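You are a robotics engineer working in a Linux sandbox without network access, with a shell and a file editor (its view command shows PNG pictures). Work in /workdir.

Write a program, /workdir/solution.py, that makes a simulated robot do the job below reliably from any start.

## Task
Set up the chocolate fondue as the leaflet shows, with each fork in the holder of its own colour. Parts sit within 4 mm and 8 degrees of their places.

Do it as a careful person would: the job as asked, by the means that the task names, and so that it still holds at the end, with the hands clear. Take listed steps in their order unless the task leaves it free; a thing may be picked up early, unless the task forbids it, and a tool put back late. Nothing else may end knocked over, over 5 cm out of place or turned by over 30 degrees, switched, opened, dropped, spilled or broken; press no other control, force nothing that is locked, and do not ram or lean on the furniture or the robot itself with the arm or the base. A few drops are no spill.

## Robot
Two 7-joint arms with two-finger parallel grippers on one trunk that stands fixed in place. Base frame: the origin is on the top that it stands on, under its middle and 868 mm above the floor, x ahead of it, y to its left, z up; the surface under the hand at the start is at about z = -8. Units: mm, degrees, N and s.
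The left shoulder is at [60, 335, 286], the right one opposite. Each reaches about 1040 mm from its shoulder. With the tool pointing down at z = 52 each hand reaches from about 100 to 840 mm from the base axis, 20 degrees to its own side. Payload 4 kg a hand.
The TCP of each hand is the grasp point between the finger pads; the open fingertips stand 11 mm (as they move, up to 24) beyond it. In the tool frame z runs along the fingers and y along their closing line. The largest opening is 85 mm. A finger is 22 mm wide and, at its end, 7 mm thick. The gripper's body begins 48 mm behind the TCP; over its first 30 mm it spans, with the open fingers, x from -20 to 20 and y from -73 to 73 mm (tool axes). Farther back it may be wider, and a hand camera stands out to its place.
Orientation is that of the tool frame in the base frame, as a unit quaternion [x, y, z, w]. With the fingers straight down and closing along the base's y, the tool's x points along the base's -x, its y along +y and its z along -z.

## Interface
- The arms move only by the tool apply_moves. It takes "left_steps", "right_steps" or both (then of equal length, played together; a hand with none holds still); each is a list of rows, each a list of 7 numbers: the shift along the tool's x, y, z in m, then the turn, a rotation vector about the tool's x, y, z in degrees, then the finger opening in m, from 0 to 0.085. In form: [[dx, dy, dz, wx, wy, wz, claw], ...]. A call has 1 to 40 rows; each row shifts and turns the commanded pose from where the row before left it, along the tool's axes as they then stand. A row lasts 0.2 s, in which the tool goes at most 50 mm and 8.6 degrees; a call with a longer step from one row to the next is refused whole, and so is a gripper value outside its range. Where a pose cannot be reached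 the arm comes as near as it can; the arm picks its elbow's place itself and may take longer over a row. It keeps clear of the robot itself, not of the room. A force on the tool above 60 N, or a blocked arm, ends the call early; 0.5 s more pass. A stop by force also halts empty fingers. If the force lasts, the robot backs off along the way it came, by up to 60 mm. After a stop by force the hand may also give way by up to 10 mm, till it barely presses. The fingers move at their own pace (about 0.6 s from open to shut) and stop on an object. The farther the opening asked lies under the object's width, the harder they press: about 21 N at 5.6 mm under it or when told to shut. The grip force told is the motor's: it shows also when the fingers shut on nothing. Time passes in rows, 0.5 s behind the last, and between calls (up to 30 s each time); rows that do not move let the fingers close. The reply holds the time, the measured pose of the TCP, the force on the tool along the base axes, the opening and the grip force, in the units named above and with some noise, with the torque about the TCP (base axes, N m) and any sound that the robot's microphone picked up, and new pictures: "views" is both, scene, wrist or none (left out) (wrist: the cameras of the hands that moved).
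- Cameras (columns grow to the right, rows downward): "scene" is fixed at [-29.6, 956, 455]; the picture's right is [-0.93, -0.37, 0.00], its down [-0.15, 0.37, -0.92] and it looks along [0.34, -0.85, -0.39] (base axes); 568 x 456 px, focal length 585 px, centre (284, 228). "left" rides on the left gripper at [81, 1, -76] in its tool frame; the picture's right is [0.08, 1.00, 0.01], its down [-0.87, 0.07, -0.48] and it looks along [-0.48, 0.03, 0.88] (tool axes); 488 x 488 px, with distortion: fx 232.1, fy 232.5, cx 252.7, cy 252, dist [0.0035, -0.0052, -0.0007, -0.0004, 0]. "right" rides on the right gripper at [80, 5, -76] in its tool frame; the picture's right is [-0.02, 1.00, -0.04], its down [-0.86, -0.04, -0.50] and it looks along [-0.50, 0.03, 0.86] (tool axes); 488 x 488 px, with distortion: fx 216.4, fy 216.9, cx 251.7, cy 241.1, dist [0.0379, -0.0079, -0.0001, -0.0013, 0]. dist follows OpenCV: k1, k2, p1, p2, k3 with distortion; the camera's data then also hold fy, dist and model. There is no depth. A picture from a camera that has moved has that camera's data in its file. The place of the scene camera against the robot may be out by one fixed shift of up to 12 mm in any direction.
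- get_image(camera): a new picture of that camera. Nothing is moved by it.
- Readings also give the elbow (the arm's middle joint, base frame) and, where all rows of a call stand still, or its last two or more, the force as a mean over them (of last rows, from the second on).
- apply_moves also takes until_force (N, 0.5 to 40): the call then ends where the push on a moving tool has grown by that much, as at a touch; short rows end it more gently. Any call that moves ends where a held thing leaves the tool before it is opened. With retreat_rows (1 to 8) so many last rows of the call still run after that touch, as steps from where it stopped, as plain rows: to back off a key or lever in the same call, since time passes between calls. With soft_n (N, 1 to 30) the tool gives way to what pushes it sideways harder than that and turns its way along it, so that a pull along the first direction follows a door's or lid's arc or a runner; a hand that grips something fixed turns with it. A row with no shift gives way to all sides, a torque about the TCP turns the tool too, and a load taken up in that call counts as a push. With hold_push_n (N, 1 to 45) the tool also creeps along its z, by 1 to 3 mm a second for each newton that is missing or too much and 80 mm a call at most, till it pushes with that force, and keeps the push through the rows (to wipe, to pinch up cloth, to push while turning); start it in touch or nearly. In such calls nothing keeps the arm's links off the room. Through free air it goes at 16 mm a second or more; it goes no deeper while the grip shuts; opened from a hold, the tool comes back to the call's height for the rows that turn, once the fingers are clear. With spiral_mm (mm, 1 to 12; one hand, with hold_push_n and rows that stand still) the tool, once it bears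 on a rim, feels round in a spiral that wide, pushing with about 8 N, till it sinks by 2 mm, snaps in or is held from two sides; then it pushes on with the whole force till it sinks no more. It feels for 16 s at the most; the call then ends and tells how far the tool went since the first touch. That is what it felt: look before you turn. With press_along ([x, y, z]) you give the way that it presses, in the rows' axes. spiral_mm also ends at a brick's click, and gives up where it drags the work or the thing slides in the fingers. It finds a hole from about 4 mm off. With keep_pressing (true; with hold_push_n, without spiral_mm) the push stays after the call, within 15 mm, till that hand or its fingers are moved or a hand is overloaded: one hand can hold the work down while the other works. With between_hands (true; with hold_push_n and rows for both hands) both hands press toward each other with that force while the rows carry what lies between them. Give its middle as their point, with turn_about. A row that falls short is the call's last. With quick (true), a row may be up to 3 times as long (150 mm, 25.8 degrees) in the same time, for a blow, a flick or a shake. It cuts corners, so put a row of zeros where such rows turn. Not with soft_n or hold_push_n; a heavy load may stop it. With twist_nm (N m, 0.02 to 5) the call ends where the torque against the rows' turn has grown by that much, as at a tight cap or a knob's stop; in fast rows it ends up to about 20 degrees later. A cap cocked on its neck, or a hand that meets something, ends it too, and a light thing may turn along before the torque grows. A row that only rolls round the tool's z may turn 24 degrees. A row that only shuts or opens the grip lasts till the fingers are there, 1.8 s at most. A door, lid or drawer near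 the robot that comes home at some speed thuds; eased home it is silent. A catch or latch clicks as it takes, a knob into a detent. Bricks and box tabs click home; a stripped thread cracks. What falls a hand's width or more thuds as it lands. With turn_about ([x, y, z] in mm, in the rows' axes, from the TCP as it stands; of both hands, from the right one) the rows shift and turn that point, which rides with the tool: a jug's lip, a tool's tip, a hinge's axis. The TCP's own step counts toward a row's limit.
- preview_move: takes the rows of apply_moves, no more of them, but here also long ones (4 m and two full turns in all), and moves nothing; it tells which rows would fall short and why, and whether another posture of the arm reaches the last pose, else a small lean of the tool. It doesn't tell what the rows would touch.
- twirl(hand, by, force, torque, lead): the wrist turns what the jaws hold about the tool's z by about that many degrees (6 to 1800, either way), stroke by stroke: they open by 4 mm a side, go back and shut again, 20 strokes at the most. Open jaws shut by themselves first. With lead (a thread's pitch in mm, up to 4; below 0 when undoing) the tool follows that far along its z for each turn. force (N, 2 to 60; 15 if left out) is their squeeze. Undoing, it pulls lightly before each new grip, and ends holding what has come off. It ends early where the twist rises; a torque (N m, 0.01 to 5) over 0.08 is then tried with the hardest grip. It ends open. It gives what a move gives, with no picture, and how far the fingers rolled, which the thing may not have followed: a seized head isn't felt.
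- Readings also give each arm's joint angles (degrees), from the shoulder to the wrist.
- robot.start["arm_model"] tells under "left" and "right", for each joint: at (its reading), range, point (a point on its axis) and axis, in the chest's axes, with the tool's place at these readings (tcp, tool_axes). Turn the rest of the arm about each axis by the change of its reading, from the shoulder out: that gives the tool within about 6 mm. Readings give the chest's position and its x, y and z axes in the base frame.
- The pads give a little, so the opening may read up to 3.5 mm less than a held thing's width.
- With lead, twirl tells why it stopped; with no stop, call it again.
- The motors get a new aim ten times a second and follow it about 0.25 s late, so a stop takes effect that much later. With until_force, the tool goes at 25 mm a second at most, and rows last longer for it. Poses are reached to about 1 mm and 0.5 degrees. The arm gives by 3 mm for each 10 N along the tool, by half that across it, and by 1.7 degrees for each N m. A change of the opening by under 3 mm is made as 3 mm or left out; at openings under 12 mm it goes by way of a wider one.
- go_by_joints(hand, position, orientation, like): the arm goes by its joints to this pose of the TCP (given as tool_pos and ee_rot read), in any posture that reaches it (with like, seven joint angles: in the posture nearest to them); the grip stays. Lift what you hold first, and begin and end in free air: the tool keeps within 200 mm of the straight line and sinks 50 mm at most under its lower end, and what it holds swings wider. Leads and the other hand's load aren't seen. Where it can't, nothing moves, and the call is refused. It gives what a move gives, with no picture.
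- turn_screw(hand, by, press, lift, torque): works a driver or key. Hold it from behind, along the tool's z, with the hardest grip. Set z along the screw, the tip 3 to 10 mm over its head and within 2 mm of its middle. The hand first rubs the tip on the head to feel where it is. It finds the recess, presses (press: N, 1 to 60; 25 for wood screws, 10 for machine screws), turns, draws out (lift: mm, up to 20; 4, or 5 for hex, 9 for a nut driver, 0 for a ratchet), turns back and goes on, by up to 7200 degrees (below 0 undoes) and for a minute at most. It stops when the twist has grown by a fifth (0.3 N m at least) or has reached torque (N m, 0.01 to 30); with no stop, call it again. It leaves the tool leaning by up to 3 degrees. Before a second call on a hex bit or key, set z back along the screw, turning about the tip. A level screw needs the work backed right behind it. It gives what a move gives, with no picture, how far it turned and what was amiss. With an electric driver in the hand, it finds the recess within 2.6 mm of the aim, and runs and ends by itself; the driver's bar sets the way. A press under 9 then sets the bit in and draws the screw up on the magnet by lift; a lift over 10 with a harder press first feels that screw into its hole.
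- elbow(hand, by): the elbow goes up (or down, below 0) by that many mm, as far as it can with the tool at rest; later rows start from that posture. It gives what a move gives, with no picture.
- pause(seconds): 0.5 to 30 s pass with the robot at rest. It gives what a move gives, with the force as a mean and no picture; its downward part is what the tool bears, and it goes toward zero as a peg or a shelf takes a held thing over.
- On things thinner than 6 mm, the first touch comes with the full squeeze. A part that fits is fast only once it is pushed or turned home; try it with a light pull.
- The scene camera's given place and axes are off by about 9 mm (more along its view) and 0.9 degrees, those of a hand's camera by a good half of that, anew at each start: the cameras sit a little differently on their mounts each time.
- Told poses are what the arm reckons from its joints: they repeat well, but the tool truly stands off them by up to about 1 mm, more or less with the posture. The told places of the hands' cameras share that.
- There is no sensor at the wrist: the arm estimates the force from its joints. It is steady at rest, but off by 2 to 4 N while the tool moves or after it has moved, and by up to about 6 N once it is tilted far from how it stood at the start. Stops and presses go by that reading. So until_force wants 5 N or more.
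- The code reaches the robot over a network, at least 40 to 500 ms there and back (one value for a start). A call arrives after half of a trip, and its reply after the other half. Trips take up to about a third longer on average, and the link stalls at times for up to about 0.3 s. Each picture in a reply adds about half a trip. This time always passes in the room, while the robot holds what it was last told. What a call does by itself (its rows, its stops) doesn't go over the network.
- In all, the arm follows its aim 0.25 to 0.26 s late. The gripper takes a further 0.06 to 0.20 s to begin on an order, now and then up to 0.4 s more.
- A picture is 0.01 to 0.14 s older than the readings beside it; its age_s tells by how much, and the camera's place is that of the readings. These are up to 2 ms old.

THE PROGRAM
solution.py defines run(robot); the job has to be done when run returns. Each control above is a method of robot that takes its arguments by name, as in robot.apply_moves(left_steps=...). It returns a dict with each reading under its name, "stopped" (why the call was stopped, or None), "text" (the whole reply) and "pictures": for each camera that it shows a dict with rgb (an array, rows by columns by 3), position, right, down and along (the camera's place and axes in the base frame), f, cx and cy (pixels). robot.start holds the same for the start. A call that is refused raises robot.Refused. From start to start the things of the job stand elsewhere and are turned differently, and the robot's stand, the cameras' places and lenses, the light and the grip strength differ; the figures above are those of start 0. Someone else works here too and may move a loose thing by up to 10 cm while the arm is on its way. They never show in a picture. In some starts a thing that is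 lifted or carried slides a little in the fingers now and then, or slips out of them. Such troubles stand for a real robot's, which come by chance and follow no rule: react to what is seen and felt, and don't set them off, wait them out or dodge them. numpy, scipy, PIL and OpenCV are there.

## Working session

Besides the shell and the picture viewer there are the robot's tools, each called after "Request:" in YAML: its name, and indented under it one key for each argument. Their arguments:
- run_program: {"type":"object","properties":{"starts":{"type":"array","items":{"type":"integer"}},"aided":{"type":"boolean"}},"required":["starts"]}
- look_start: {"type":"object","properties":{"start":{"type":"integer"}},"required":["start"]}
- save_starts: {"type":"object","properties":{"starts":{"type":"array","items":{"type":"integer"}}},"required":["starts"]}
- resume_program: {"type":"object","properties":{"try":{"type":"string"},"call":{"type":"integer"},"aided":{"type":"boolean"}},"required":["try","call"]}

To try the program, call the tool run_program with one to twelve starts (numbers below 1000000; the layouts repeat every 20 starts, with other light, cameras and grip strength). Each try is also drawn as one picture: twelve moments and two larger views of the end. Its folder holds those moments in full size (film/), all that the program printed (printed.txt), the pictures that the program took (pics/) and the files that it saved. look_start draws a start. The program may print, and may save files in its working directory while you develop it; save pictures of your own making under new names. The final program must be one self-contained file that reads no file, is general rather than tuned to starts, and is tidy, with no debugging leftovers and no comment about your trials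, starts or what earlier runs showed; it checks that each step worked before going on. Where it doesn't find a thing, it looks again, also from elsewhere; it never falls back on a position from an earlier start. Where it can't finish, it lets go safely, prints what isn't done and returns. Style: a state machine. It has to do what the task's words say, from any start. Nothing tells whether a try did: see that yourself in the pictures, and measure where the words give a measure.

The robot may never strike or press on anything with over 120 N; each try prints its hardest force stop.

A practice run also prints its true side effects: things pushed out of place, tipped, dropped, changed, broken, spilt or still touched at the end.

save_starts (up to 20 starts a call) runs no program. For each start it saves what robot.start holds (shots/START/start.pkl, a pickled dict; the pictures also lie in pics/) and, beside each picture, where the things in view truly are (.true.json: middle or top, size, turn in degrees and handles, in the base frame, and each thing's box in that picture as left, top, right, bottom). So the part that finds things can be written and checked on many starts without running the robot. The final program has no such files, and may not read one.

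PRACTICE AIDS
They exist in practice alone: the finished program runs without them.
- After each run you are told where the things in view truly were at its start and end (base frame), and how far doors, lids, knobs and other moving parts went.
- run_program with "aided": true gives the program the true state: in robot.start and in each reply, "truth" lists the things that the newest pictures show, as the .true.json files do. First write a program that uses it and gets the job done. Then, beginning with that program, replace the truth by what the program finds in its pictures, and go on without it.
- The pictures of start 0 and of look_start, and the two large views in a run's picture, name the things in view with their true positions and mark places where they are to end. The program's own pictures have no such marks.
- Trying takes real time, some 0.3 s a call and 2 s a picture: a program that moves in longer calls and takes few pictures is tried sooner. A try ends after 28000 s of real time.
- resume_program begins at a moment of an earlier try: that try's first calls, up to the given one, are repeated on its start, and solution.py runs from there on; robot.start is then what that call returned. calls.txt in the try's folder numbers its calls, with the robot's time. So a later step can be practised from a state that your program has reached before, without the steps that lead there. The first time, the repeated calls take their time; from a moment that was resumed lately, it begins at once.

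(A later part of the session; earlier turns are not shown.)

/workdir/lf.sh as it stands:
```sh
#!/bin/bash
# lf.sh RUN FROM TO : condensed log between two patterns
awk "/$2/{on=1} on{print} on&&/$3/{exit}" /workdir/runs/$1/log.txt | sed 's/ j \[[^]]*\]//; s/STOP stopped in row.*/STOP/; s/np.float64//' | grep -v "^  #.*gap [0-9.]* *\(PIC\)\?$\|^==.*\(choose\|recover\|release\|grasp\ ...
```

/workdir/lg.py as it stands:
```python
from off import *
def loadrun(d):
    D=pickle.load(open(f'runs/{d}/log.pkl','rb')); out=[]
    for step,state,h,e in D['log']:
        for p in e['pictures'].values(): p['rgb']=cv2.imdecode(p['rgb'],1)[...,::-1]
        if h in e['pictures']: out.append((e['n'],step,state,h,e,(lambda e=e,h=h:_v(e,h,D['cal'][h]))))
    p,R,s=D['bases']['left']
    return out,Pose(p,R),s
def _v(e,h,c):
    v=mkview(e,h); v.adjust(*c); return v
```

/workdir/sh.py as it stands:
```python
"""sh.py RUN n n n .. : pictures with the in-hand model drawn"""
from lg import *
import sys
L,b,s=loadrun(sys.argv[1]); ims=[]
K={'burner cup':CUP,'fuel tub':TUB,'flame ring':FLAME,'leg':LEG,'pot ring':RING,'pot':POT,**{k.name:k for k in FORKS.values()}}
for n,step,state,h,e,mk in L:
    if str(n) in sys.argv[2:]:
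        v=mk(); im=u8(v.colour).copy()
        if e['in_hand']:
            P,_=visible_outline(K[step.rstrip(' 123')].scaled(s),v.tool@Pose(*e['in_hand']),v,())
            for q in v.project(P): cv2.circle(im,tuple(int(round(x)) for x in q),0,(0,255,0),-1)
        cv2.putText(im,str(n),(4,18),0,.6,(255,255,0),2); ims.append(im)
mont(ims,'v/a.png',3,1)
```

Request:
run_program:
  starts: [100,101,102,103,104,105,106,107,108,109,110,111]
  aided: true

```text
start 100: the program ran to its end; ended at 1252 s after 497 calls; force stops 0; side effects: none; picture: runs/023_start100/film.png
truly, at the start (base frame, mm): burner cup middle [225.0, 268.0, 16.0], turned 160.0 degrees; fuel paste tub middle [269.0, 489.0, 20.0], turned 49.0 degrees; flame ring middle [203.0, 465.0, 13.0], turned -59.0 degrees; iron leg middle [261.0, 240.0, 53.0], turned -100.0 degrees; iron leg middle [313.0, 238.0, 53.0], turned -110.0 degrees; iron leg middle [378.0, 233.0, 53.0], turned -121.0 degrees; pot ring middle [318.0, 389.0, 19.0], turned 20.0 degrees; chocolate pot middle [452.0, -234.0, 37.0], turned 86.0 degrees; green dipping fork middle [241.0, -126.0, 80.0], turned 170.0 degrees; red dipping fork middle [244.0, -185.0, 80.0], turned -87.0 degrees; blue dipping fork middle [248.0, -244.0, 80.0], turned -87.0 degrees; yellow dipping fork middle [251.0, -303.0, 80.0], turned -87.0 degrees; granite base middle [283.0, 75.0, 32.0], turned -87.0 degrees; fondue board middle [303.0, 76.0, 17.0], turned -87.0 degrees; leaflet middle [586.0, 79.0, 124.0], turned -89.0 degrees; nutcracker lever middle [639.0, 396.0, 211.0], turned to -0.0 degrees (shut 0.0, open 62.0)
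truly, at the end (base frame, mm): burner cup middle [283.0, 76.0, 34.0], turned 178.0 degrees; fuel paste tub middle [283.0, 76.0, 42.0], turned -25.0 degrees; flame ring middle [284.0, 76.0, 56.0], turned 0.0 degrees; iron leg middle [345.0, 78.0, 71.0], turned -97.0 degrees; iron leg middle [250.0, 126.0, 71.0], turned -107.0 degrees; pot ring middle [279.0, 67.0, 112.0], turned 153.0 degrees; chocolate pot middle [284.0, 48.0, 136.0], turned -90.0 degrees; green dipping fork middle [249.0, -35.0, 98.0], turned -140.0 degrees; blue dipping fork middle [330.0, -31.0, 98.0], turned -133.0 degrees; yellow dipping fork middle [235.0, 182.0, 98.0], turned 130.0 degrees; raclette pan middle [122.0, 878.0, 2.0], turned 3.0 degrees; orange half middle [328.0, 757.0, 22.0], turned 93.0 degrees
truly, parts that move: nutcracker lever turns from 0 (shut) to 62 (open) degrees: -0 at the start, -0 to -0 on the way, -0 at the end; citrus press lever turns from 0 (shut) to 65 (open) degrees: -0 at the start, -0 to -0 on the way, -0 at the end; linen drawer slides from 0 (shut) to 361 (open) mm: 0 at the start, 0 to 0 on the way, 0 at the end; fondue fork drawer slides from 0 (shut) to 361 (open) mm: 0 at the start, 0 to 0 on the way, 0 at the end; oat flaker crank turns from 0 (shut) to 360 (open) degrees: 0 at the start, 0 to 0 on the way, 0 at the end; nut mill crank turns from 0 (shut) to 360 (open) degrees: 0 at the start, 0 to 0 on the way, 0 at the end
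The fondue is set up.

start 101: the program ran to its end; ended at 1036 s after 433 calls; force stops 0; side effects: none; picture: runs/023_start101/film.png
truly, at the start (base frame, mm): burner cup middle [207.0, 242.0, 15.0], turned 83.0 degrees; fuel paste tub middle [203.0, 497.0, 13.0], turned 36.0 degrees; flame ring middle [191.0, 373.0, 11.0], turned 109.0 degrees; iron leg middle [261.0, 229.0, 51.0], turned -85.0 degrees; iron leg middle [314.0, 234.0, 51.0], turned -143.0 degrees; iron leg middle [366.0, 220.0, 51.0], turned -175.0 degrees; pot ring middle [312.0, 370.0, 18.0], turned 128.0 degrees; chocolate pot middle [345.0, -201.0, 35.0], turned -21.0 degrees; green dipping fork middle [237.0, -138.0, 77.0], turned -85.0 degrees; red dipping fork middle [242.0, -196.0, 77.0], turned 99.0 degrees; blue dipping fork middle [248.0, -254.0, 77.0], turned -85.0 degrees; yellow dipping fork middle [253.0, -312.0, 77.0], turned -85.0 degrees; citrus press lever middle [595.0, 642.0, 317.0], turned to -0.0 degrees (shut 0.0, open 65.0); nutcracker lever middle [612.0, 393.0, 195.0], turned to -0.0 degrees (shut 0.0, open 62.0); leaflet middle [569.0, 93.0, 123.0], turned -83.0 degrees; orange half middle [308.0, 584.0, 20.0], turned 95.0 degrees
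truly, at the end (base frame, mm): burner cup middle [272.0, 60.0, 32.0], turned 74.0 degrees; fuel paste tub middle [272.0, 60.0, 40.0], turned 164.0 degrees; flame ring middle [272.0, 60.0, 54.0], turned 95.0 degrees; iron leg middle [332.0, 65.0, 68.0], turned -78.0 degrees; iron leg middle [237.0, 110.0, 68.0], turned -122.0 degrees; iron leg middle [247.0, 6.0, 68.0], turned 101.0 degrees; pot ring middle [282.0, 62.0, 109.0], turned -85.0 degrees; chocolate pot middle [275.0, 35.0, 131.0], turned -85.0 degrees; green dipping fork middle [240.0, -50.0, 95.0], turned 0.0 degrees; red dipping fork middle [303.0, 170.0, 95.0], turned -126.0 degrees; juice glass middle [185.0, 665.0, 31.0], turned 95.0 degrees; orange half middle [293.0, 746.0, 20.0], turned 95.0 degrees
truly, parts that move: citrus press lever turns from 0 (shut) to 65 (open) degrees: -0 at the start, -0 to -0 on the way, -0 at the end; nutcracker lever turns from 0 (shut) to 62 (open) degrees: -0 at the start, -0 to -0 on the way, -0 at the end; oat flaker crank turns from 0 (shut) to 360 (open) degrees: 0 at the start, 0 to 0 on the way, 0 at the end
The fondue is set up.

start 102: the program ran to its end; ended at 997 s after 416 calls; force stops 0; side effects: none; picture: runs/023_start102/film.png
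truly, at the start (base frame, mm): burner cup middle [217.0, 314.0, 15.0], turned -118.0 degrees; fuel paste tub middle [254.0, 547.0, 19.0], turned 75.0 degrees; flame ring middle [225.0, 437.0, 12.0], turned -139.0 degrees; iron leg middle [268.0, 307.0, 51.0], turned 104.0 degrees; iron leg middle [339.0, 324.0, 51.0], turned -35.0 degrees; iron leg middle [375.0, 297.0, 51.0], turned 120.0 degrees; pot ring middle [347.0, 422.0, 18.0], turned -86.0 degrees; chocolate pot middle [397.0, -228.0, 36.0], turned 64.0 degrees; green dipping fork middle [256.0, -76.0, 78.0], turned -86.0 degrees; red dipping fork middle [260.0, -135.0, 78.0], turned -86.0 degrees; blue dipping fork middle [264.0, -193.0, 78.0], turned -86.0 degrees; yellow dipping fork middle [269.0, -252.0, 78.0], turned -86.0 degrees; nutcracker lever middle [649.0, 450.0, 216.0], turned to -0.0 degrees (shut 0.0, open 62.0); orange half middle [343.0, 649.0, 21.0], turned 94.0 degrees; citrus press lever middle [631.0, 699.0, 315.0], turned to -0.0 degrees (shut 0.0, open 65.0); leaflet middle [579.0, 85.0, 123.0], turned -88.0 degrees
truly, at the end (base frame, mm): iron leg middle [262.0, 175.0, 69.0], turned 123.0 degrees; iron leg middle [356.0, 128.0, 69.0], turned -76.0 degrees; iron leg middle [269.0, 69.0, 69.0], turned 49.0 degrees; pot ring middle [291.0, 131.0, 110.0], turned 34.0 degrees; chocolate pot middle [299.0, 97.0, 133.0], turned -85.0 degrees; green dipping fork middle [266.0, 8.0, 96.0], turned -170.0 degrees; red dipping fork middle [330.0, 234.0, 96.0], turned 53.0 degrees; blue dipping fork middle [342.0, 14.0, 96.0], turned 11.0 degrees; yellow dipping fork middle [251.0, 233.0, 96.0], turned 138.0 degrees; juice glass middle [222.0, 730.0, 31.0], turned 94.0 degrees; juice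 glass middle [229.0, 630.0, 31.0], turned 94.0 degrees; orange half middle [332.0, 806.0, 21.0], turned 94.0 degrees
truly, parts that move: nutcracker lever turns from 0 (shut) to 62 (open) degrees: -0 at the start, -0 to -0 on the way, -0 at the end; citrus press lever turns from 0 (shut) to 65 (open) degrees: -0 at the start, -0 to -0 on the way, -0 at the end; oat flaker crank turns from 0 (shut) to 360 (open) degrees: 0 at the start, 0 to 0 on the way, 0 at the end
blue fork: stopped in row 20 (right hand): the held thing left the too
The fondue is set up.

start 103: the program ran to its end; ended at 1059 s after 426 calls; force stops 0; side effects: none; picture: runs/023_start103/film.png
truly, at the start (base frame, mm): burner cup middle [209.0, 231.0, 17.0], turned -128.0 degrees; fuel paste tub middle [234.0, 310.0, 20.0], turned 6.0 degrees; flame ring middle [174.0, 390.0, 13.0], turned 96.0 degrees; iron leg middle [291.0, 194.0, 52.0], turned 72.0 degrees; iron leg middle [316.0, 217.0, 52.0], turned 25.0 degrees; iron leg middle [375.0, 201.0, 52.0], turned -176.0 degrees; pot ring middle [345.0, 306.0, 19.0], turned -97.0 degrees; chocolate pot middle [332.0, -297.0, 36.0], turned -121.0 degrees; green dipping fork middle [227.0, -159.0, 78.0], turned -88.0 degrees; red dipping fork middle [229.0, -216.0, 78.0], turned -88.0 degrees; blue dipping fork middle [232.0, -273.0, 78.0], turned -88.0 degrees; yellow dipping fork middle [234.0, -329.0, 78.0], turned -88.0 degrees; nutcracker lever middle [632.0, 345.0, 207.0], turned to -0.0 degrees (shut 0.0, open 62.0); leaflet middle [580.0, -3.0, 126.0], turned -83.0 degrees; granite base middle [272.0, 31.0, 32.0], turned -88.0 degrees; fondue board middle [291.0, 32.0, 18.0], turned -88.0 degrees
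truly, at the end (base frame, mm): iron leg middle [331.0, 34.0, 69.0], turned -32.0 degrees; pot ring middle [267.0, 38.0, 108.0], turned 32.0 degrees; chocolate pot middle [272.0, 6.0, 131.0], turned -88.0 degrees; green dipping fork middle [238.0, -79.0, 95.0], turned -54.0 degrees; red dipping fork middle [308.0, 140.0, 95.0], turned -118.0 degrees; blue dipping fork middle [315.0, -69.0, 95.0], turned -174.0 degrees; yellow dipping fork middle [232.0, 139.0, 95.0], turned 81.0 degrees; juice glass middle [218.0, 640.0, 36.0], turned 92.0 degrees
truly, parts that move: nutcracker lever turns from 0 (shut) to 62 (open) degrees: -0 at the start, -0 to -0 on the way, -0 at the end; linen drawer slides from 0 (shut) to 361 (open) mm: 0 at the start, 0 to 0 on the way, 0 at the end; fondue fork drawer slides from 0 (shut) to 361 (open) mm: 0 at the start, 0 to 0 on the way, 0 at the end; oat flaker crank turns from 0 (shut) to 360 (open) degrees: 0 at the start, 0 to 0 on the way, 0 at the end
The fondue is set up.

start 104: the program ran to its end; ended at 929 s after 381 calls; force stops 0; side effects: none; picture: runs/023_start104/film.png
truly, at the start (base frame, mm): burner cup middle [198.0, 294.0, 15.0], turned -102.0 degrees; fuel paste tub middle [231.0, 194.0, 19.0], turned 67.0 degrees; flame ring middle [287.0, 350.0, 12.0], turned -168.0 degrees; iron leg middle [305.0, 116.0, 52.0], turned 5.0 degrees; iron leg middle [340.0, 152.0, 52.0], turned -21.0 degrees; iron leg middle [420.0, 116.0, 52.0], turned 158.0 degrees; pot ring middle [342.0, 238.0, 18.0], turned 151.0 degrees; chocolate pot middle [447.0, -394.0, 36.0], turned 111.0 degrees; green dipping fork middle [259.0, -255.0, 79.0], turned -85.0 degrees; red dipping fork middle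 [264.0, -314.0, 79.0], turned -85.0 degrees; blue dipping fork middle [268.0, -373.0, 79.0], turned -85.0 degrees; yellow dipping fork middle [273.0, -433.0, 79.0], turned -85.0 degrees; leaflet middle [571.0, -17.0, 123.0], turned -84.0 degrees; nutcracker lever middle [639.0, 276.0, 185.0], turned to -0.0 degrees (shut 0.0, open 62.0); citrus press lever middle [631.0, 526.0, 330.0], turned to -0.0 degrees (shut 0.0, open 65.0); granite base middle [297.0, -52.0, 31.0], turned -85.0 degrees
truly, at the end (base frame, mm): burner cup middle [297.0, -52.0, 33.0], turned -38.0 degrees; fuel paste tub middle [297.0, -52.0, 41.0], turned 12.0 degrees; flame ring middle [298.0, -52.0, 56.0], turned -131.0 degrees; iron leg middle [359.0, -47.0, 70.0], turned -80.0 degrees; iron leg middle [271.0, -108.0, 70.0], turned -1.0 degrees; iron leg middle [262.0, -1.0, 70.0], turned 102.0 degrees; pot ring middle [307.0, -52.0, 112.0], turned -85.0 degrees; chocolate pot middle [300.0, -79.0, 135.0], turned -85.0 degrees; green dipping fork middle [268.0, -169.0, 97.0], turned 54.0 degrees; red dipping fork middle [326.0, 64.0, 97.0], turned -36.0 degrees; blue dipping fork middle [347.0, -160.0, 97.0], turned -83.0 degrees; yellow dipping fork middle [251.0, 57.0, 97.0], turned 99.0 degrees; raclette pan middle [216.0, 755.0, 1.0], turned 5.0 degrees
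truly, parts that move: nutcracker lever turns from 0 (shut) to 62 (open) degrees: -0 at the start, -0 to -0 on the way, -0 at the end; citrus press lever turns from 0 (shut) to 65 (open) degrees: -0 at the start, -0 to -0 on the way, -0 at the end; nut mill crank turns from 0 (shut) to 360 (open) degrees: 0 at the start, 0 to 0 on the way, 0 at the end; oat flaker crank turns from 0 (shut) to 360 (open) degrees: 0 at the start, 0 to 0 on the way, 0 at the end
The fondue is set up.

start 105: the program ran to its end; ended at 949 s after 393 calls; force stops 0; side effects: none; picture: runs/023_start105/film.png
truly, at the start (base frame, mm): burner cup middle [251.0, 148.0, 14.0], turned 70.0 degrees; fuel paste tub middle [318.0, 362.0, 18.0], turned 116.0 degrees; flame ring middle [247.0, 299.0, 11.0], turned 31.0 degrees; iron leg middle [321.0, 154.0, 49.0], turned -142.0 degrees; iron leg middle [369.0, 132.0, 49.0], turned 76.0 degrees; iron leg middle [394.0, 118.0, 49.0], turned 79.0 degrees; pot ring middle [394.0, 247.0, 17.0], turned -96.0 degrees; chocolate pot middle [302.0, -430.0, 34.0], turned -47.0 degrees; green dipping fork middle [226.0, -208.0, 75.0], turned -96.0 degrees; red dipping fork middle [220.0, -264.0, 75.0], turned -96.0 degrees; blue dipping fork middle [215.0, -320.0, 75.0], turned -96.0 degrees; yellow dipping fork middle [209.0, -377.0, 75.0], turned -96.0 degrees; nutcracker lever middle [693.0, 235.0, 192.0], turned to -0.0 degrees (shut 0.0, open 62.0); citrus press lever middle [729.0, 483.0, 333.0], turned to -0.0 degrees (shut 0.0, open 65.0); granite base middle [296.0, -26.0, 29.0], turned -96.0 degrees; orange half middle [431.0, 478.0, 22.0], turned 84.0 degrees
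truly, at the end (base frame, mm): burner cup middle [296.0, -26.0, 31.0], turned 50.0 degrees; flame ring middle [297.0, -26.0, 52.0], turned -49.0 degrees; iron leg middle [355.0, -32.0, 66.0], turned 71.0 degrees; iron leg middle [272.0, 27.0, 66.0], turned 103.0 degrees; pot ring middle [294.0, -18.0, 105.0], turned 24.0 degrees; chocolate pot middle [293.0, -50.0, 128.0], turned -97.0 degrees; green dipping fork middle [249.0, -124.0, 92.0], turned 62.0 degrees; red dipping fork middle [343.0, 77.0, 92.0], turned -134.0 degrees; blue dipping fork middle [323.0, -131.0, 92.0], turned -160.0 degrees; yellow dipping fork middle [271.0, 85.0, 92.0], turned 78.0 degrees
truly, parts that move: nutcracker lever turns from 0 (shut) to 62 (open) degrees: -0 at the start, -0 to -0 on the way, -0 at the end; citrus press lever turns from 0 (shut) to 65 (open) degrees: -0 at the start, -0 to -0 on the way, -0 at the end; oat flaker crank turns from 0 (shut) to 360 (open) degrees: 0 at the start, 0 to 0 on the way, 0 at the end
The fondue is set up.

start 106: the program ran to its end; ended at 934 s after 386 calls; force stops 0; side effects: none; picture: runs/023_start106/film.png
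truly, at the start (base frame, mm): burner cup middle [223.0, 223.0, 20.0], turned 101.0 degrees; fuel paste tub middle [280.0, 261.0, 24.0], turned -137.0 degrees; flame ring middle [359.0, 398.0, 17.0], turned -161.0 degrees; iron leg middle [319.0, 164.0, 55.0], turned -111.0 degrees; iron leg middle [357.0, 191.0, 55.0], turned -91.0 degrees; iron leg middle [391.0, 174.0, 55.0], turned -130.0 degrees; pot ring middle [379.0, 286.0, 23.0], turned -95.0 degrees; chocolate pot middle [319.0, -399.0, 40.0], turned -37.0 degrees; green dipping fork middle [216.0, -174.0, 81.0], turned -95.0 degrees; red dipping fork middle [211.0, -230.0, 81.0], turned -95.0 degrees; blue dipping fork middle [206.0, -287.0, 81.0], turned -95.0 degrees; yellow dipping fork middle [201.0, -343.0, 81.0], turned -95.0 degrees; citrus press lever middle [706.0, 525.0, 322.0], turned to -0.0 degrees (shut 0.0, open 65.0); leaflet middle [564.0, -47.0, 129.0], turned -94.0 degrees; granite base middle [284.0, 10.0, 35.0], turned -95.0 degrees; fondue board middle [303.0, 8.0, 21.0], turned -95.0 degrees
truly, at the end (base frame, mm): iron leg middle [260.0, 63.0, 72.0], turned -102.0 degrees; iron leg middle [343.0, 5.0, 72.0], turned -141.0 degrees; iron leg middle [250.0, -38.0, 72.0], turned -135.0 degrees; pot ring middle [292.0, 9.0, 111.0], turned -95.0 degrees; chocolate pot middle [280.0, -15.0, 134.0], turned -96.0 degrees; green dipping fork middle [236.0, -89.0, 98.0], turned -141.0 degrees; red dipping fork middle [330.0, 114.0, 98.0], turned -143.0 degrees; blue dipping fork middle [314.0, -96.0, 98.0], turned -179.0 degrees; yellow dipping fork middle [253.0, 119.0, 98.0], turned -85.0 degrees; oat flaker crank middle [653.0, -514.0, 93.0], turned to 0.0 degrees (shut 0.0,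 open 360.0)
truly, parts that move: citrus press lever turns from 0 (shut) to 65 (open) degrees: -0 at the start, -0 to -0 on the way, -0 at the end; oat flaker crank turns from 0 (shut) to 360 (open) degrees: 0 at the start, 0 to 0 on the way, 0 at the end; nutcracker lever turns from 0 (shut) to 62 (open) degrees: -0 at the start, -0 to -0 on the way, -0 at the end
The fondue is set up.

start 107: the program ran to its end; ended at 1057 s after 429 calls; force stops 0; side effects: none; picture: runs/023_start107/film.png
truly, at the start (base frame, mm): burner cup middle [237.0, 287.0, 18.0], turned 79.0 degrees; fuel paste tub middle [235.0, 357.0, 22.0], turned -71.0 degrees; flame ring middle [232.0, 463.0, 14.0], turned -88.0 degrees; iron leg middle [304.0, 262.0, 53.0], turned 15.0 degrees; iron leg middle [332.0, 257.0, 53.0], turned -1.0 degrees; iron leg middle [423.0, 238.0, 53.0], turned 8.0 degrees; pot ring middle [372.0, 383.0, 21.0], turned -90.0 degrees; chocolate pot middle [377.0, -202.0, 38.0], turned 106.0 degrees; green dipping fork middle [243.0, -100.0, 80.0], turned 48.0 degrees; red dipping fork middle [244.0, -158.0, 80.0], turned -90.0 degrees; blue dipping fork middle [243.0, -217.0, 80.0], turned -90.0 degrees; yellow dipping fork middle [243.0, -275.0, 80.0], turned -90.0 degrees; granite base middle [298.0, 93.0, 33.0], turned -90.0 degrees; leaflet middle [572.0, 24.0, 126.0], turned -90.0 degrees; fondue board middle [318.0, 93.0, 19.0], turned -90.0 degrees; citrus press lever middle [680.0, 640.0, 328.0], turned to -0.0 degrees (shut 0.0, open 65.0)
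truly, at the end (base frame, mm): burner cup middle [299.0, 93.0, 35.0], turned 4.0 degrees; flame ring middle [299.0, 93.0, 57.0], turned 128.0 degrees; iron leg middle [359.0, 92.0, 71.0], turned 0.0 degrees; iron leg middle [268.0, 145.0, 71.0], turned -1.0 degrees; pot ring middle [294.0, 102.0, 112.0], turned 29.0 degrees; chocolate pot middle [297.0, 69.0, 134.0], turned -91.0 degrees; red dipping fork middle [335.0, 202.0, 98.0], turned 45.0 degrees; yellow dipping fork middle [262.0, 204.0, 98.0], turned 101.0 degrees; juice glass middle [272.0, 703.0, 39.0], turned 90.0 degrees
truly, parts that move: citrus press lever turns from 0 (shut) to 65 (open) degrees: -0 at the start, -0 to -0 on the way, -0 at the end; nutcracker lever turns from 0 (shut) to 62 (open) degrees: -0 at the start, -0 to -0 on the way, -0 at the end; linen drawer slides from 0 (shut) to 361 (open) mm: 0 at the start, 0 to 0 on the way, 0 at the end; fondue fork drawer slides from 0 (shut) to 361 (open) mm: 0 at the start, 0 to 0 on the way, 0 at the end; oat flaker crank turns from 0 (shut) to 360 (open) degrees: 0 at the start, 0 to 0 on the way, 0 at the end
flame ring: stopped in row 10 (right hand): the held thing left the to
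The fondue is set up.

start 108: the program ran to its end; ended at 988 s after 404 calls; force stops 0; side effects: none; picture: runs/023_start108/film.png
truly, at the start (base frame, mm): burner cup middle [210.0, 111.0, 15.0], turned -80.0 degrees; fuel paste tub middle [180.0, 204.0, 19.0], turned -81.0 degrees; flame ring middle [167.0, 341.0, 12.0], turned -156.0 degrees; iron leg middle [297.0, 102.0, 50.0], turned -163.0 degrees; iron leg middle [331.0, 139.0, 50.0], turned 98.0 degrees; iron leg middle [397.0, 103.0, 50.0], turned 55.0 degrees; pot ring middle [331.0, 235.0, 18.0], turned -83.0 degrees; chocolate pot middle [385.0, -274.0, 35.0], turned 128.0 degrees; green dipping fork middle [267.0, -248.0, 76.0], turned -83.0 degrees; red dipping fork middle [273.0, -304.0, 76.0], turned -83.0 degrees; blue dipping fork middle [280.0, -361.0, 76.0], turned -83.0 degrees; yellow dipping fork middle [287.0, -417.0, 76.0], turned -83.0 degrees; nutcracker lever middle [631.0, 288.0, 217.0], turned to -0.0 degrees (shut 0.0, open 62.0); leaflet middle [587.0, -99.0, 124.0], turned -90.0 degrees; granite base middle [295.0, -55.0, 30.0], turned -83.0 degrees; fondue board middle [314.0, -52.0, 16.0], turned -83.0 degrees
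truly, at the end (base frame, mm): burner cup middle [296.0, -54.0, 32.0], turned -164.0 degrees; fuel paste tub middle [295.0, -54.0, 39.0], turned 137.0 degrees; flame ring middle [296.0, -54.0, 53.0], turned -128.0 degrees; iron leg middle [353.0, -48.0, 67.0], turned 121.0 degrees; iron leg middle [273.0, -108.0, 67.0], turned 121.0 degrees; iron leg middle [351.0, 98.0, 10.0], turned 97.0 degrees; pot ring middle [331.0, 235.0, 18.0], turned -83.0 degrees; chocolate pot middle [385.0, -274.0, 35.0], turned 128.0 degrees; green dipping fork middle [267.0, -248.0, 76.0], turned -83.0 degrees; red dipping fork middle [273.0, -304.0, 76.0], turned -83.0 degrees; blue dipping fork middle [280.0, -361.0, 76.0], turned -83.0 degrees; yellow dipping fork middle [287.0, -417.0, 76.0], turned -83.0 degrees; raclette pan middle [181.0, 749.0, 2.0], turned 7.0 degrees; raclette pan middle [84.0, 737.0, 2.0], turned 7.0 degrees; raclette pan middle [278.0, 760.0, 2.0], turned 7.0 degrees
truly, parts that move: nutcracker lever turns from 0 (shut) to 62 (open) degrees: -0 at the start, -0 to -0 on the way, -0 at the end; citrus press lever turns from 0 (shut) to 65 (open) degrees: -0 at the start, -0 to -0 on the way, -0 at the end; fondue fork drawer slides from 0 (shut) to 361 (open) mm: 0 at the start, 0 to 0 on the way, 0 at the end; nut mill crank turns from 0 (shut) to 360 (open) degrees: 0 at the start, 0 to 0 on the way, 0 at the end; oat flaker crank turns from 0 (shut) to 360 (open) degrees: 0 at the start, 0 to 0 on the way, 0 at the end
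leg 1: stopped in row 8 (right hand): the held thing left the tool; th
leg 3: neither hand can get at it
leg 3: neither hand can get at it
leg 3: neither hand can get at it
leg 3: neither hand can get at it
leg 3: neither hand can get at it
leg 3: neither hand can get at it
leg 3: neither hand can get at it
leg 3: neither hand can get at it
leg 3: neither hand can get at it
Not done: leg 3, pot ring, pot, red fork, yellow fork, green fork, blu

start 109: the program ran to its end; ended at 1128 s after 384 calls; force stops 0; side effects: none; picture: runs/023_start109/film.png
truly, at the start (base frame, mm): burner cup middle [201.0, 194.0, 20.0], turned 137.0 degrees; fuel paste tub middle [243.0, 285.0, 24.0], turned 147.0 degrees; flame ring middle [216.0, 353.0, 17.0], turned 30.0 degrees; iron leg middle [287.0, 168.0, 57.0], turned 98.0 degrees; iron leg middle [344.0, 153.0, 57.0], turned -171.0 degrees; iron leg middle [377.0, 171.0, 57.0], turned 173.0 degrees; pot ring middle [346.0, 279.0, 23.0], turned -84.0 degrees; chocolate pot middle [428.0, -395.0, 41.0], turned 113.0 degrees; green dipping fork middle [271.0, -218.0, 85.0], turned 120.0 degrees; red dipping fork middle [272.0, -291.0, 85.0], turned -84.0 degrees; blue dipping fork middle [278.0, -351.0, 85.0], turned -84.0 degrees; yellow dipping fork middle [284.0, -411.0, 85.0], turned -84.0 degrees; nutcracker lever middle [641.0, 308.0, 201.0], turned to -0.0 degrees (shut 0.0, open 62.0); citrus press lever middle [624.0, 557.0, 326.0], turned to -0.0 degrees (shut 0.0, open 65.0); granite base middle [302.0, -27.0, 36.0], turned -84.0 degrees; leaflet middle [595.0, -15.0, 128.0], turned -83.0 degrees
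truly, at the end (base frame, mm): burner cup middle [302.0, -26.0, 38.0], turned 51.0 degrees; fuel paste tub middle [302.0, -27.0, 46.0], turned 107.0 degrees; flame ring middle [301.0, -27.0, 61.0], turned 51.0 degrees; iron leg middle [276.0, -84.0, 75.0], turned 44.0 degrees; iron leg middle [364.0, -21.0, 75.0], turned 135.0 degrees; iron leg middle [266.0, 24.0, 75.0], turned 89.0 degrees; pot ring middle [311.0, -25.0, 117.0], turned -84.0 degrees; chocolate pot middle [306.0, -55.0, 141.0], turned -84.0 degrees; green dipping fork middle [274.0, -145.0, 103.0], turned -131.0 degrees; red dipping fork middle [327.0, 90.0, 103.0], turned -36.0 degrees; blue dipping fork middle [355.0, -132.0, 103.0], turned -155.0 degrees; yellow dipping fork middle [253.0, 83.0, 103.0], turned 120.0 degrees; raclette pan middle [304.0, 788.0, 6.0], turned 6.0 degrees
truly, parts that move: nutcracker lever turns from 0 (shut) to 62 (open) degrees: -0 at the start, -0 to -0 on the way, -0 at the end; citrus press lever turns from 0 (shut) to 65 (open) degrees: -0 at the start, -0 to -0 on the way, -0 at the end; nut mill crank turns from 0 (shut) to 360 (open) degrees: 0 at the start, 0 to 0 on the way, 0 at the end; oat flaker crank turns from 0 (shut) to 360 (open) degrees: 0 at the start, 0 to 0 on the way, 0 at the end
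The fondue is set up.

start 110: the program ran to its end; ended at 954 s after 372 calls; force stops 0; side effects: none; picture: runs/023_start110/film.png
truly, at the start (base frame, mm): burner cup middle [246.0, 383.0, 20.0], turned 88.0 degrees; fuel paste tub middle [216.0, 232.0, 24.0], turned 128.0 degrees; flame ring middle [197.0, 164.0, 16.0], turned 12.0 degrees; iron leg middle [258.0, 162.0, 56.0], turned 83.0 degrees; iron leg middle [292.0, 135.0, 56.0], turned -123.0 degrees; iron leg middle [377.0, 129.0, 56.0], turned -52.0 degrees; pot ring middle [313.0, 274.0, 23.0], turned -85.0 degrees; chocolate pot middle [344.0, -383.0, 40.0], turned -134.0 degrees; green dipping fork middle [230.0, -229.0, 83.0], turned -85.0 degrees; red dipping fork middle [235.0, -288.0, 83.0], turned -85.0 degrees; blue dipping fork middle [240.0, -347.0, 83.0], turned -85.0 degrees; yellow dipping fork middle [246.0, -406.0, 83.0], turned -85.0 degrees; citrus press lever middle [596.0, 554.0, 340.0], turned to -0.0 degrees (shut 0.0, open 65.0); leaflet middle [544.0, -70.0, 128.0], turned -87.0 degrees; nutcracker lever middle [612.0, 305.0, 217.0], turned to -0.0 degrees (shut 0.0, open 62.0); granite base middle [266.0, -27.0, 35.0], turned -85.0 degrees
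truly, at the end (base frame, mm): burner cup middle [266.0, -27.0, 37.0], turned -175.0 degrees; flame ring middle [267.0, -27.0, 60.0], turned -40.0 degrees; iron leg middle [327.0, -22.0, 74.0], turned -77.0 degrees; iron leg middle [231.0, 23.0, 74.0], turned -103.0 degrees; iron leg middle [240.0, -83.0, 74.0], turned -138.0 degrees; pot ring middle [261.0, -20.0, 115.0], turned 35.0 degrees; chocolate pot middle [267.0, -53.0, 138.0], turned -86.0 degrees; green dipping fork middle [237.0, -138.0, 101.0], turned 53.0 degrees; red dipping fork middle [292.0, 86.0, 101.0], turned -61.0 degrees; blue dipping fork middle [315.0, -136.0, 101.0], turned -95.0 degrees; yellow dipping fork middle [214.0, 78.0, 101.0], turned 118.0 degrees; raclette pan middle [275.0, 788.0, 6.0], turned 5.0 degrees; orange half middle [289.0, 662.0, 26.0], turned 95.0 degrees
truly, parts that move: citrus press lever turns from 0 (shut) to 65 (open) degrees: -0 at the start, -0 to -0 on the way, -0 at the end; nutcracker lever turns from 0 (shut) to 62 (open) degrees: -0 at the start, -0 to -0 on the way, -0 at the end; nut mill crank turns from 0 (shut) to 360 (open) degrees: 0 at the start, 0 to 0 on the way, 0 at the end; oat flaker crank turns from 0 (shut) to 360 (open) degrees: 0 at the start, 0 to 0 on the way, 0 at the end
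The flame ring may have moved.
The fondue is set up.

start 111: the program ran to its end; ended at 997 s after 407 calls; force stops 0; side effects: none; picture: runs/023_start111/film.png
truly, at the start (base frame, mm): burner cup middle [401.0, 331.0, 19.0], turned 30.0 degrees; fuel paste tub middle [267.0, 398.0, 18.0], turned 66.0 degrees; flame ring middle [292.0, 303.0, 16.0], turned 154.0 degrees; iron leg middle [325.0, 150.0, 54.0], turned 106.0 degrees; iron leg middle [375.0, 143.0, 54.0], turned 123.0 degrees; iron leg middle [436.0, 101.0, 54.0], turned -124.0 degrees; pot ring middle [395.0, 239.0, 22.0], turned -96.0 degrees; chocolate pot middle [319.0, -403.0, 39.0], turned -126.0 degrees; green dipping fork middle [225.0, -212.0, 79.0], turned -96.0 degrees; red dipping fork middle [219.0, -268.0, 79.0], turned -96.0 degrees; blue dipping fork middle [213.0, -323.0, 79.0], turned -96.0 degrees; yellow dipping fork middle [207.0, -379.0, 79.0], turned -96.0 degrees; orange half middle [435.0, 476.0, 26.0], turned 84.0 degrees; juice glass middle [319.0, 479.0, 37.0], turned 84.0 degrees; orange half middle [443.0, 555.0, 26.0], turned 84.0 degrees; citrus press lever middle [728.0, 475.0, 326.0], turned to -0.0 degrees (shut 0.0, open 65.0)
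truly, at the end (base frame, mm): burner cup middle [296.0, -32.0, 36.0], turned 114.0 degrees; flame ring middle [296.0, -32.0, 57.0], turned 64.0 degrees; iron leg middle [273.0, 21.0, 70.0], turned 69.0 degrees; iron leg middle [354.0, -38.0, 70.0], turned 132.0 degrees; iron leg middle [262.0, -79.0, 70.0], turned -100.0 degrees; pot ring middle [290.0, -39.0, 110.0], turned 144.0 degrees; chocolate pot middle [293.0, -57.0, 132.0], turned -96.0 degrees; green dipping fork middle [248.0, -129.0, 96.0], turned 61.0 degrees; red dipping fork middle [342.0, 71.0, 96.0], turned -135.0 degrees; yellow dipping fork middle [271.0, 79.0, 96.0], turned 108.0 degrees; oat flaker crank middle [655.0, -563.0, 93.0], turned to 0.0 degrees (shut 0.0, open 360.0)
truly, parts that move: citrus press lever turns from 0 (shut) to 65 (open) degrees: -0 at the start, -0 to -0 on the way, -0 at the end; nutcracker lever turns from 0 (shut) to 62 (open) degrees: -0 at the start, -0 to -0 on the way, -0 at the end; oat flaker crank turns from 0 (shut) to 360 (open) degrees: 0 at the start, 0 to 0 on the way, 0 at the end; linen drawer slides from 0 (shut) to 361 (open) mm: 0 at the start, 0 to 0 on the way, 0 at the end; fondue fork drawer slides from 0 (shut) to 361 (open) mm: 0 at the start, 0 to 0 on the way, 0 at the end
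The fondue is set up.
```

```bash
cd /workdir; python3 rep.py 023 | cut -c1-230; ./lf.sh 023_start108 "PRINT leg 1" "PRINT leg 3" | grep -v "confirm\|hold sup" | uniq | head -50; grep -n "PIC" runs/023_start108/log.txt | tail -4 | cut -c1-60
```

```text
023_start100 forks 2.6/2 3.2/2 2.3/2 2.5/2 | 
023_start101 forks 3.0/2 3.6/3 2.4/2 3.1/2 | slide red fork/lift#278 [ 6  0 -4] tilt7
023_start102 forks 3.5/2 3.5/3 2.8/2 3.6/2 | slide pot/lift#248 [-1  0  4] tilt3; SLIP blue fork/carry#355 z248
023_start103 forks 2.7/2 3.1/3 4.2/3 3.9/2 | slide flame ring/seat#127 [ 1  0 -2] tilt0; slide leg 2/carry#165 [-1  0  3] tilt0
023_start104 forks 2.8/2 3.4/2 1.8/1 3.3/2 | 
023_start105 forks 2.4/2 3.0/2 3.5/3 3.1/3 | 
023_start106 forks 2.6/2 3.7/3 3.0/2 3.0/2 | 
023_start107 forks 2.6/3 3.0/2 2.5/2 3.0/2 | slide fuel tub/carry#101 [-1  0  4] tilt0; SLIP flame ring/carry#121 z198; slide leg 2/lift#197 [-4  0 27] tilt1; slide pot/lift#279 [-1  0  4] tilt4
023_start108 forks 141.0/0 85.0/0 198.2/0 254.5/0 | SLIP leg 1/carry#144 z251
023_start109 forks 4.1/2 3.1/2 3.2/3 3.0/2 | 
023_start110 forks 3.0/2 2.6/2 2.6/2 2.7/2 | 
023_start111 forks 3.7/3 3.2/2 3.1/3 3.5/2 | 
PRINT leg 1: stopped in row 8 (right hand): the held thing left the tool; the commanded pose is now the measured one
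== leg 1 search t=356.0
   fallen leg 0.71 lead 0.077 @[348.5 97.8 9.6] lean 88.8 [-0.99 -0.13 0.02]
   INSPECT leg mid [348.5 97.8 9.6] lean 89
     TRUE iron leg [351.0, 98.0, 10.0] z [2.0, 18.0] tilt 90 yaw 97.0
   fallen leg 0.66 lead 0.074 @[350.4 98.2 10.4] lean 89.6 [-0.99 -0.13 0.01]
   INSPECTED ('[350.4 98.2 10.4]', 89.6, 'VAGUE', '[-0.99 -0.13 0.01]')
  plan leg 1 right [-150 5 0] held [-150 5 0] open 38 cost 9.5 place [272.2 -108.2 19.5] lean 0.0 yaw 21.8
== leg 1 approach t=406.2
     TRUE iron leg [331.0, 139.0, 50.0] z [3.0, 97.0] tilt 0 yaw 98.0
     TRUE iron leg [331.0, 139.0, 99.0] z [52.0, 147.0] tilt 0 yaw 98.0
== leg 1 carry t=442.2
     TRUE iron leg [272.0, -107.0, 143.0] z [95.0, 190.0] tilt 1 yaw 120.0
== leg 1 seat t=448.0
  #181 r ap 40 until p [273.0 -107.7 77.8] a [-128.0 5.4 -0.2] F [2.4 1.8 0.2] gap 14.1 STOP
  #182 r ap 6 until p [273.0 -107.7 77.8] a [-128.0 5.4 -0.2] F [2.1 2.2 0.2] gap 14.1 STOP
     TRUE iron leg [273.0, -108.0, 67.0] z [20.0, 114.0] tilt 1 yaw 120.0
  part rel target [0.2 -0.2 -0.4] lean 0.2 yaw 0.1
== leg 1 verify t=467.3
     TRUE iron leg [272.0, -108.0, 67.0] z [20.0, 114.0] tilt 0 yaw 121.0
  plan leg 2 right [-75 5 -0] held [-75 5 0] open 38 cost 9.5 place [353.2 -47.5 19.5] lean 0.0 yaw -83.2
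== leg 2 approach t=469.9
     TRUE iron leg [297.0, 102.0, 50.0] z [3.0, 97.0] tilt 0 yaw -163.0
     TRUE iron leg [297.0, 103.0, 50.0] z [3.0, 97.0] tilt 0 yaw -163.0
     TRUE iron leg [297.0, 103.0, 100.0] z [52.0, 147.0] tilt 0 yaw -163.0
== leg 2 carry t=493.5
     TRUE iron leg [353.0, -48.0, 142.0] z [94.0, 189.0] tilt 0 yaw 121.0
== leg 2 seat t=499.6
  #202 r ap 40 until p [354.8 -47.0 92.1] a [-158.1 4.6 0.1] F [2.1 1.6 -2.9] gap 14.1 STOP
  #203 r ap 13 until p [354.2 -47.1 78.8] a [-158.1 4.6 0.1] F [0.8 0.7 -1.2] gap 14.1 STOP
  #204 r ap 6 until p [354.1 -47.2 78.8] a [-158.1 4.6 0.1] F [0.5 0.3 -1.0] gap 14.1 STOP
     TRUE iron leg [354.0, -47.0, 67.0] z [20.0, 114.0] tilt 0 yaw 121.0
  part rel target [-0.0 0.7 -0.1] lean 0.2 yaw 0.0
== leg 2 verify t=520.4
     TRUE iron leg [353.0, -48.0, 67.0] z [20.0, 114.0] tilt 0 yaw 121.0
   INSPECT leg mid [350.4 98.2 10.4] lean 90
     TRUE iron leg [351.0, 98.0, 10.0] z [2.0, 18.0] tilt 90 yaw 97.0
   fallen leg 0.69 lead 0.066 @[350.4 98.2 10.0] lean 89.5 [-0.99 -0.13 0.01]
   INSPECTED ('[350.4 98.2 10.0]', 89.5, '', '[-0.99 -0.13 0.01]')
PRINT leg 3: neither hand can get at it
538:  #395 r ap 1 p [333.4 101.4 104.0] a [-194.1 11.8 -0.0]
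541:  #397 r ap 1 p [337.5 88.9 103.1] a [-142.7 12.6 -0.3] 
544:  #399 r ap 1 p [350.6 81.5 103.6] a [-91.3 11.8 0.2] F 
547:  #401 r ap 1 p [363.4 87.2 103.4] a [-40.1 11.9 -0.1] F
```

```bash
cd /workdir && python3 sh.py 023_start108 395 399 401
```

```text
(no output)
```

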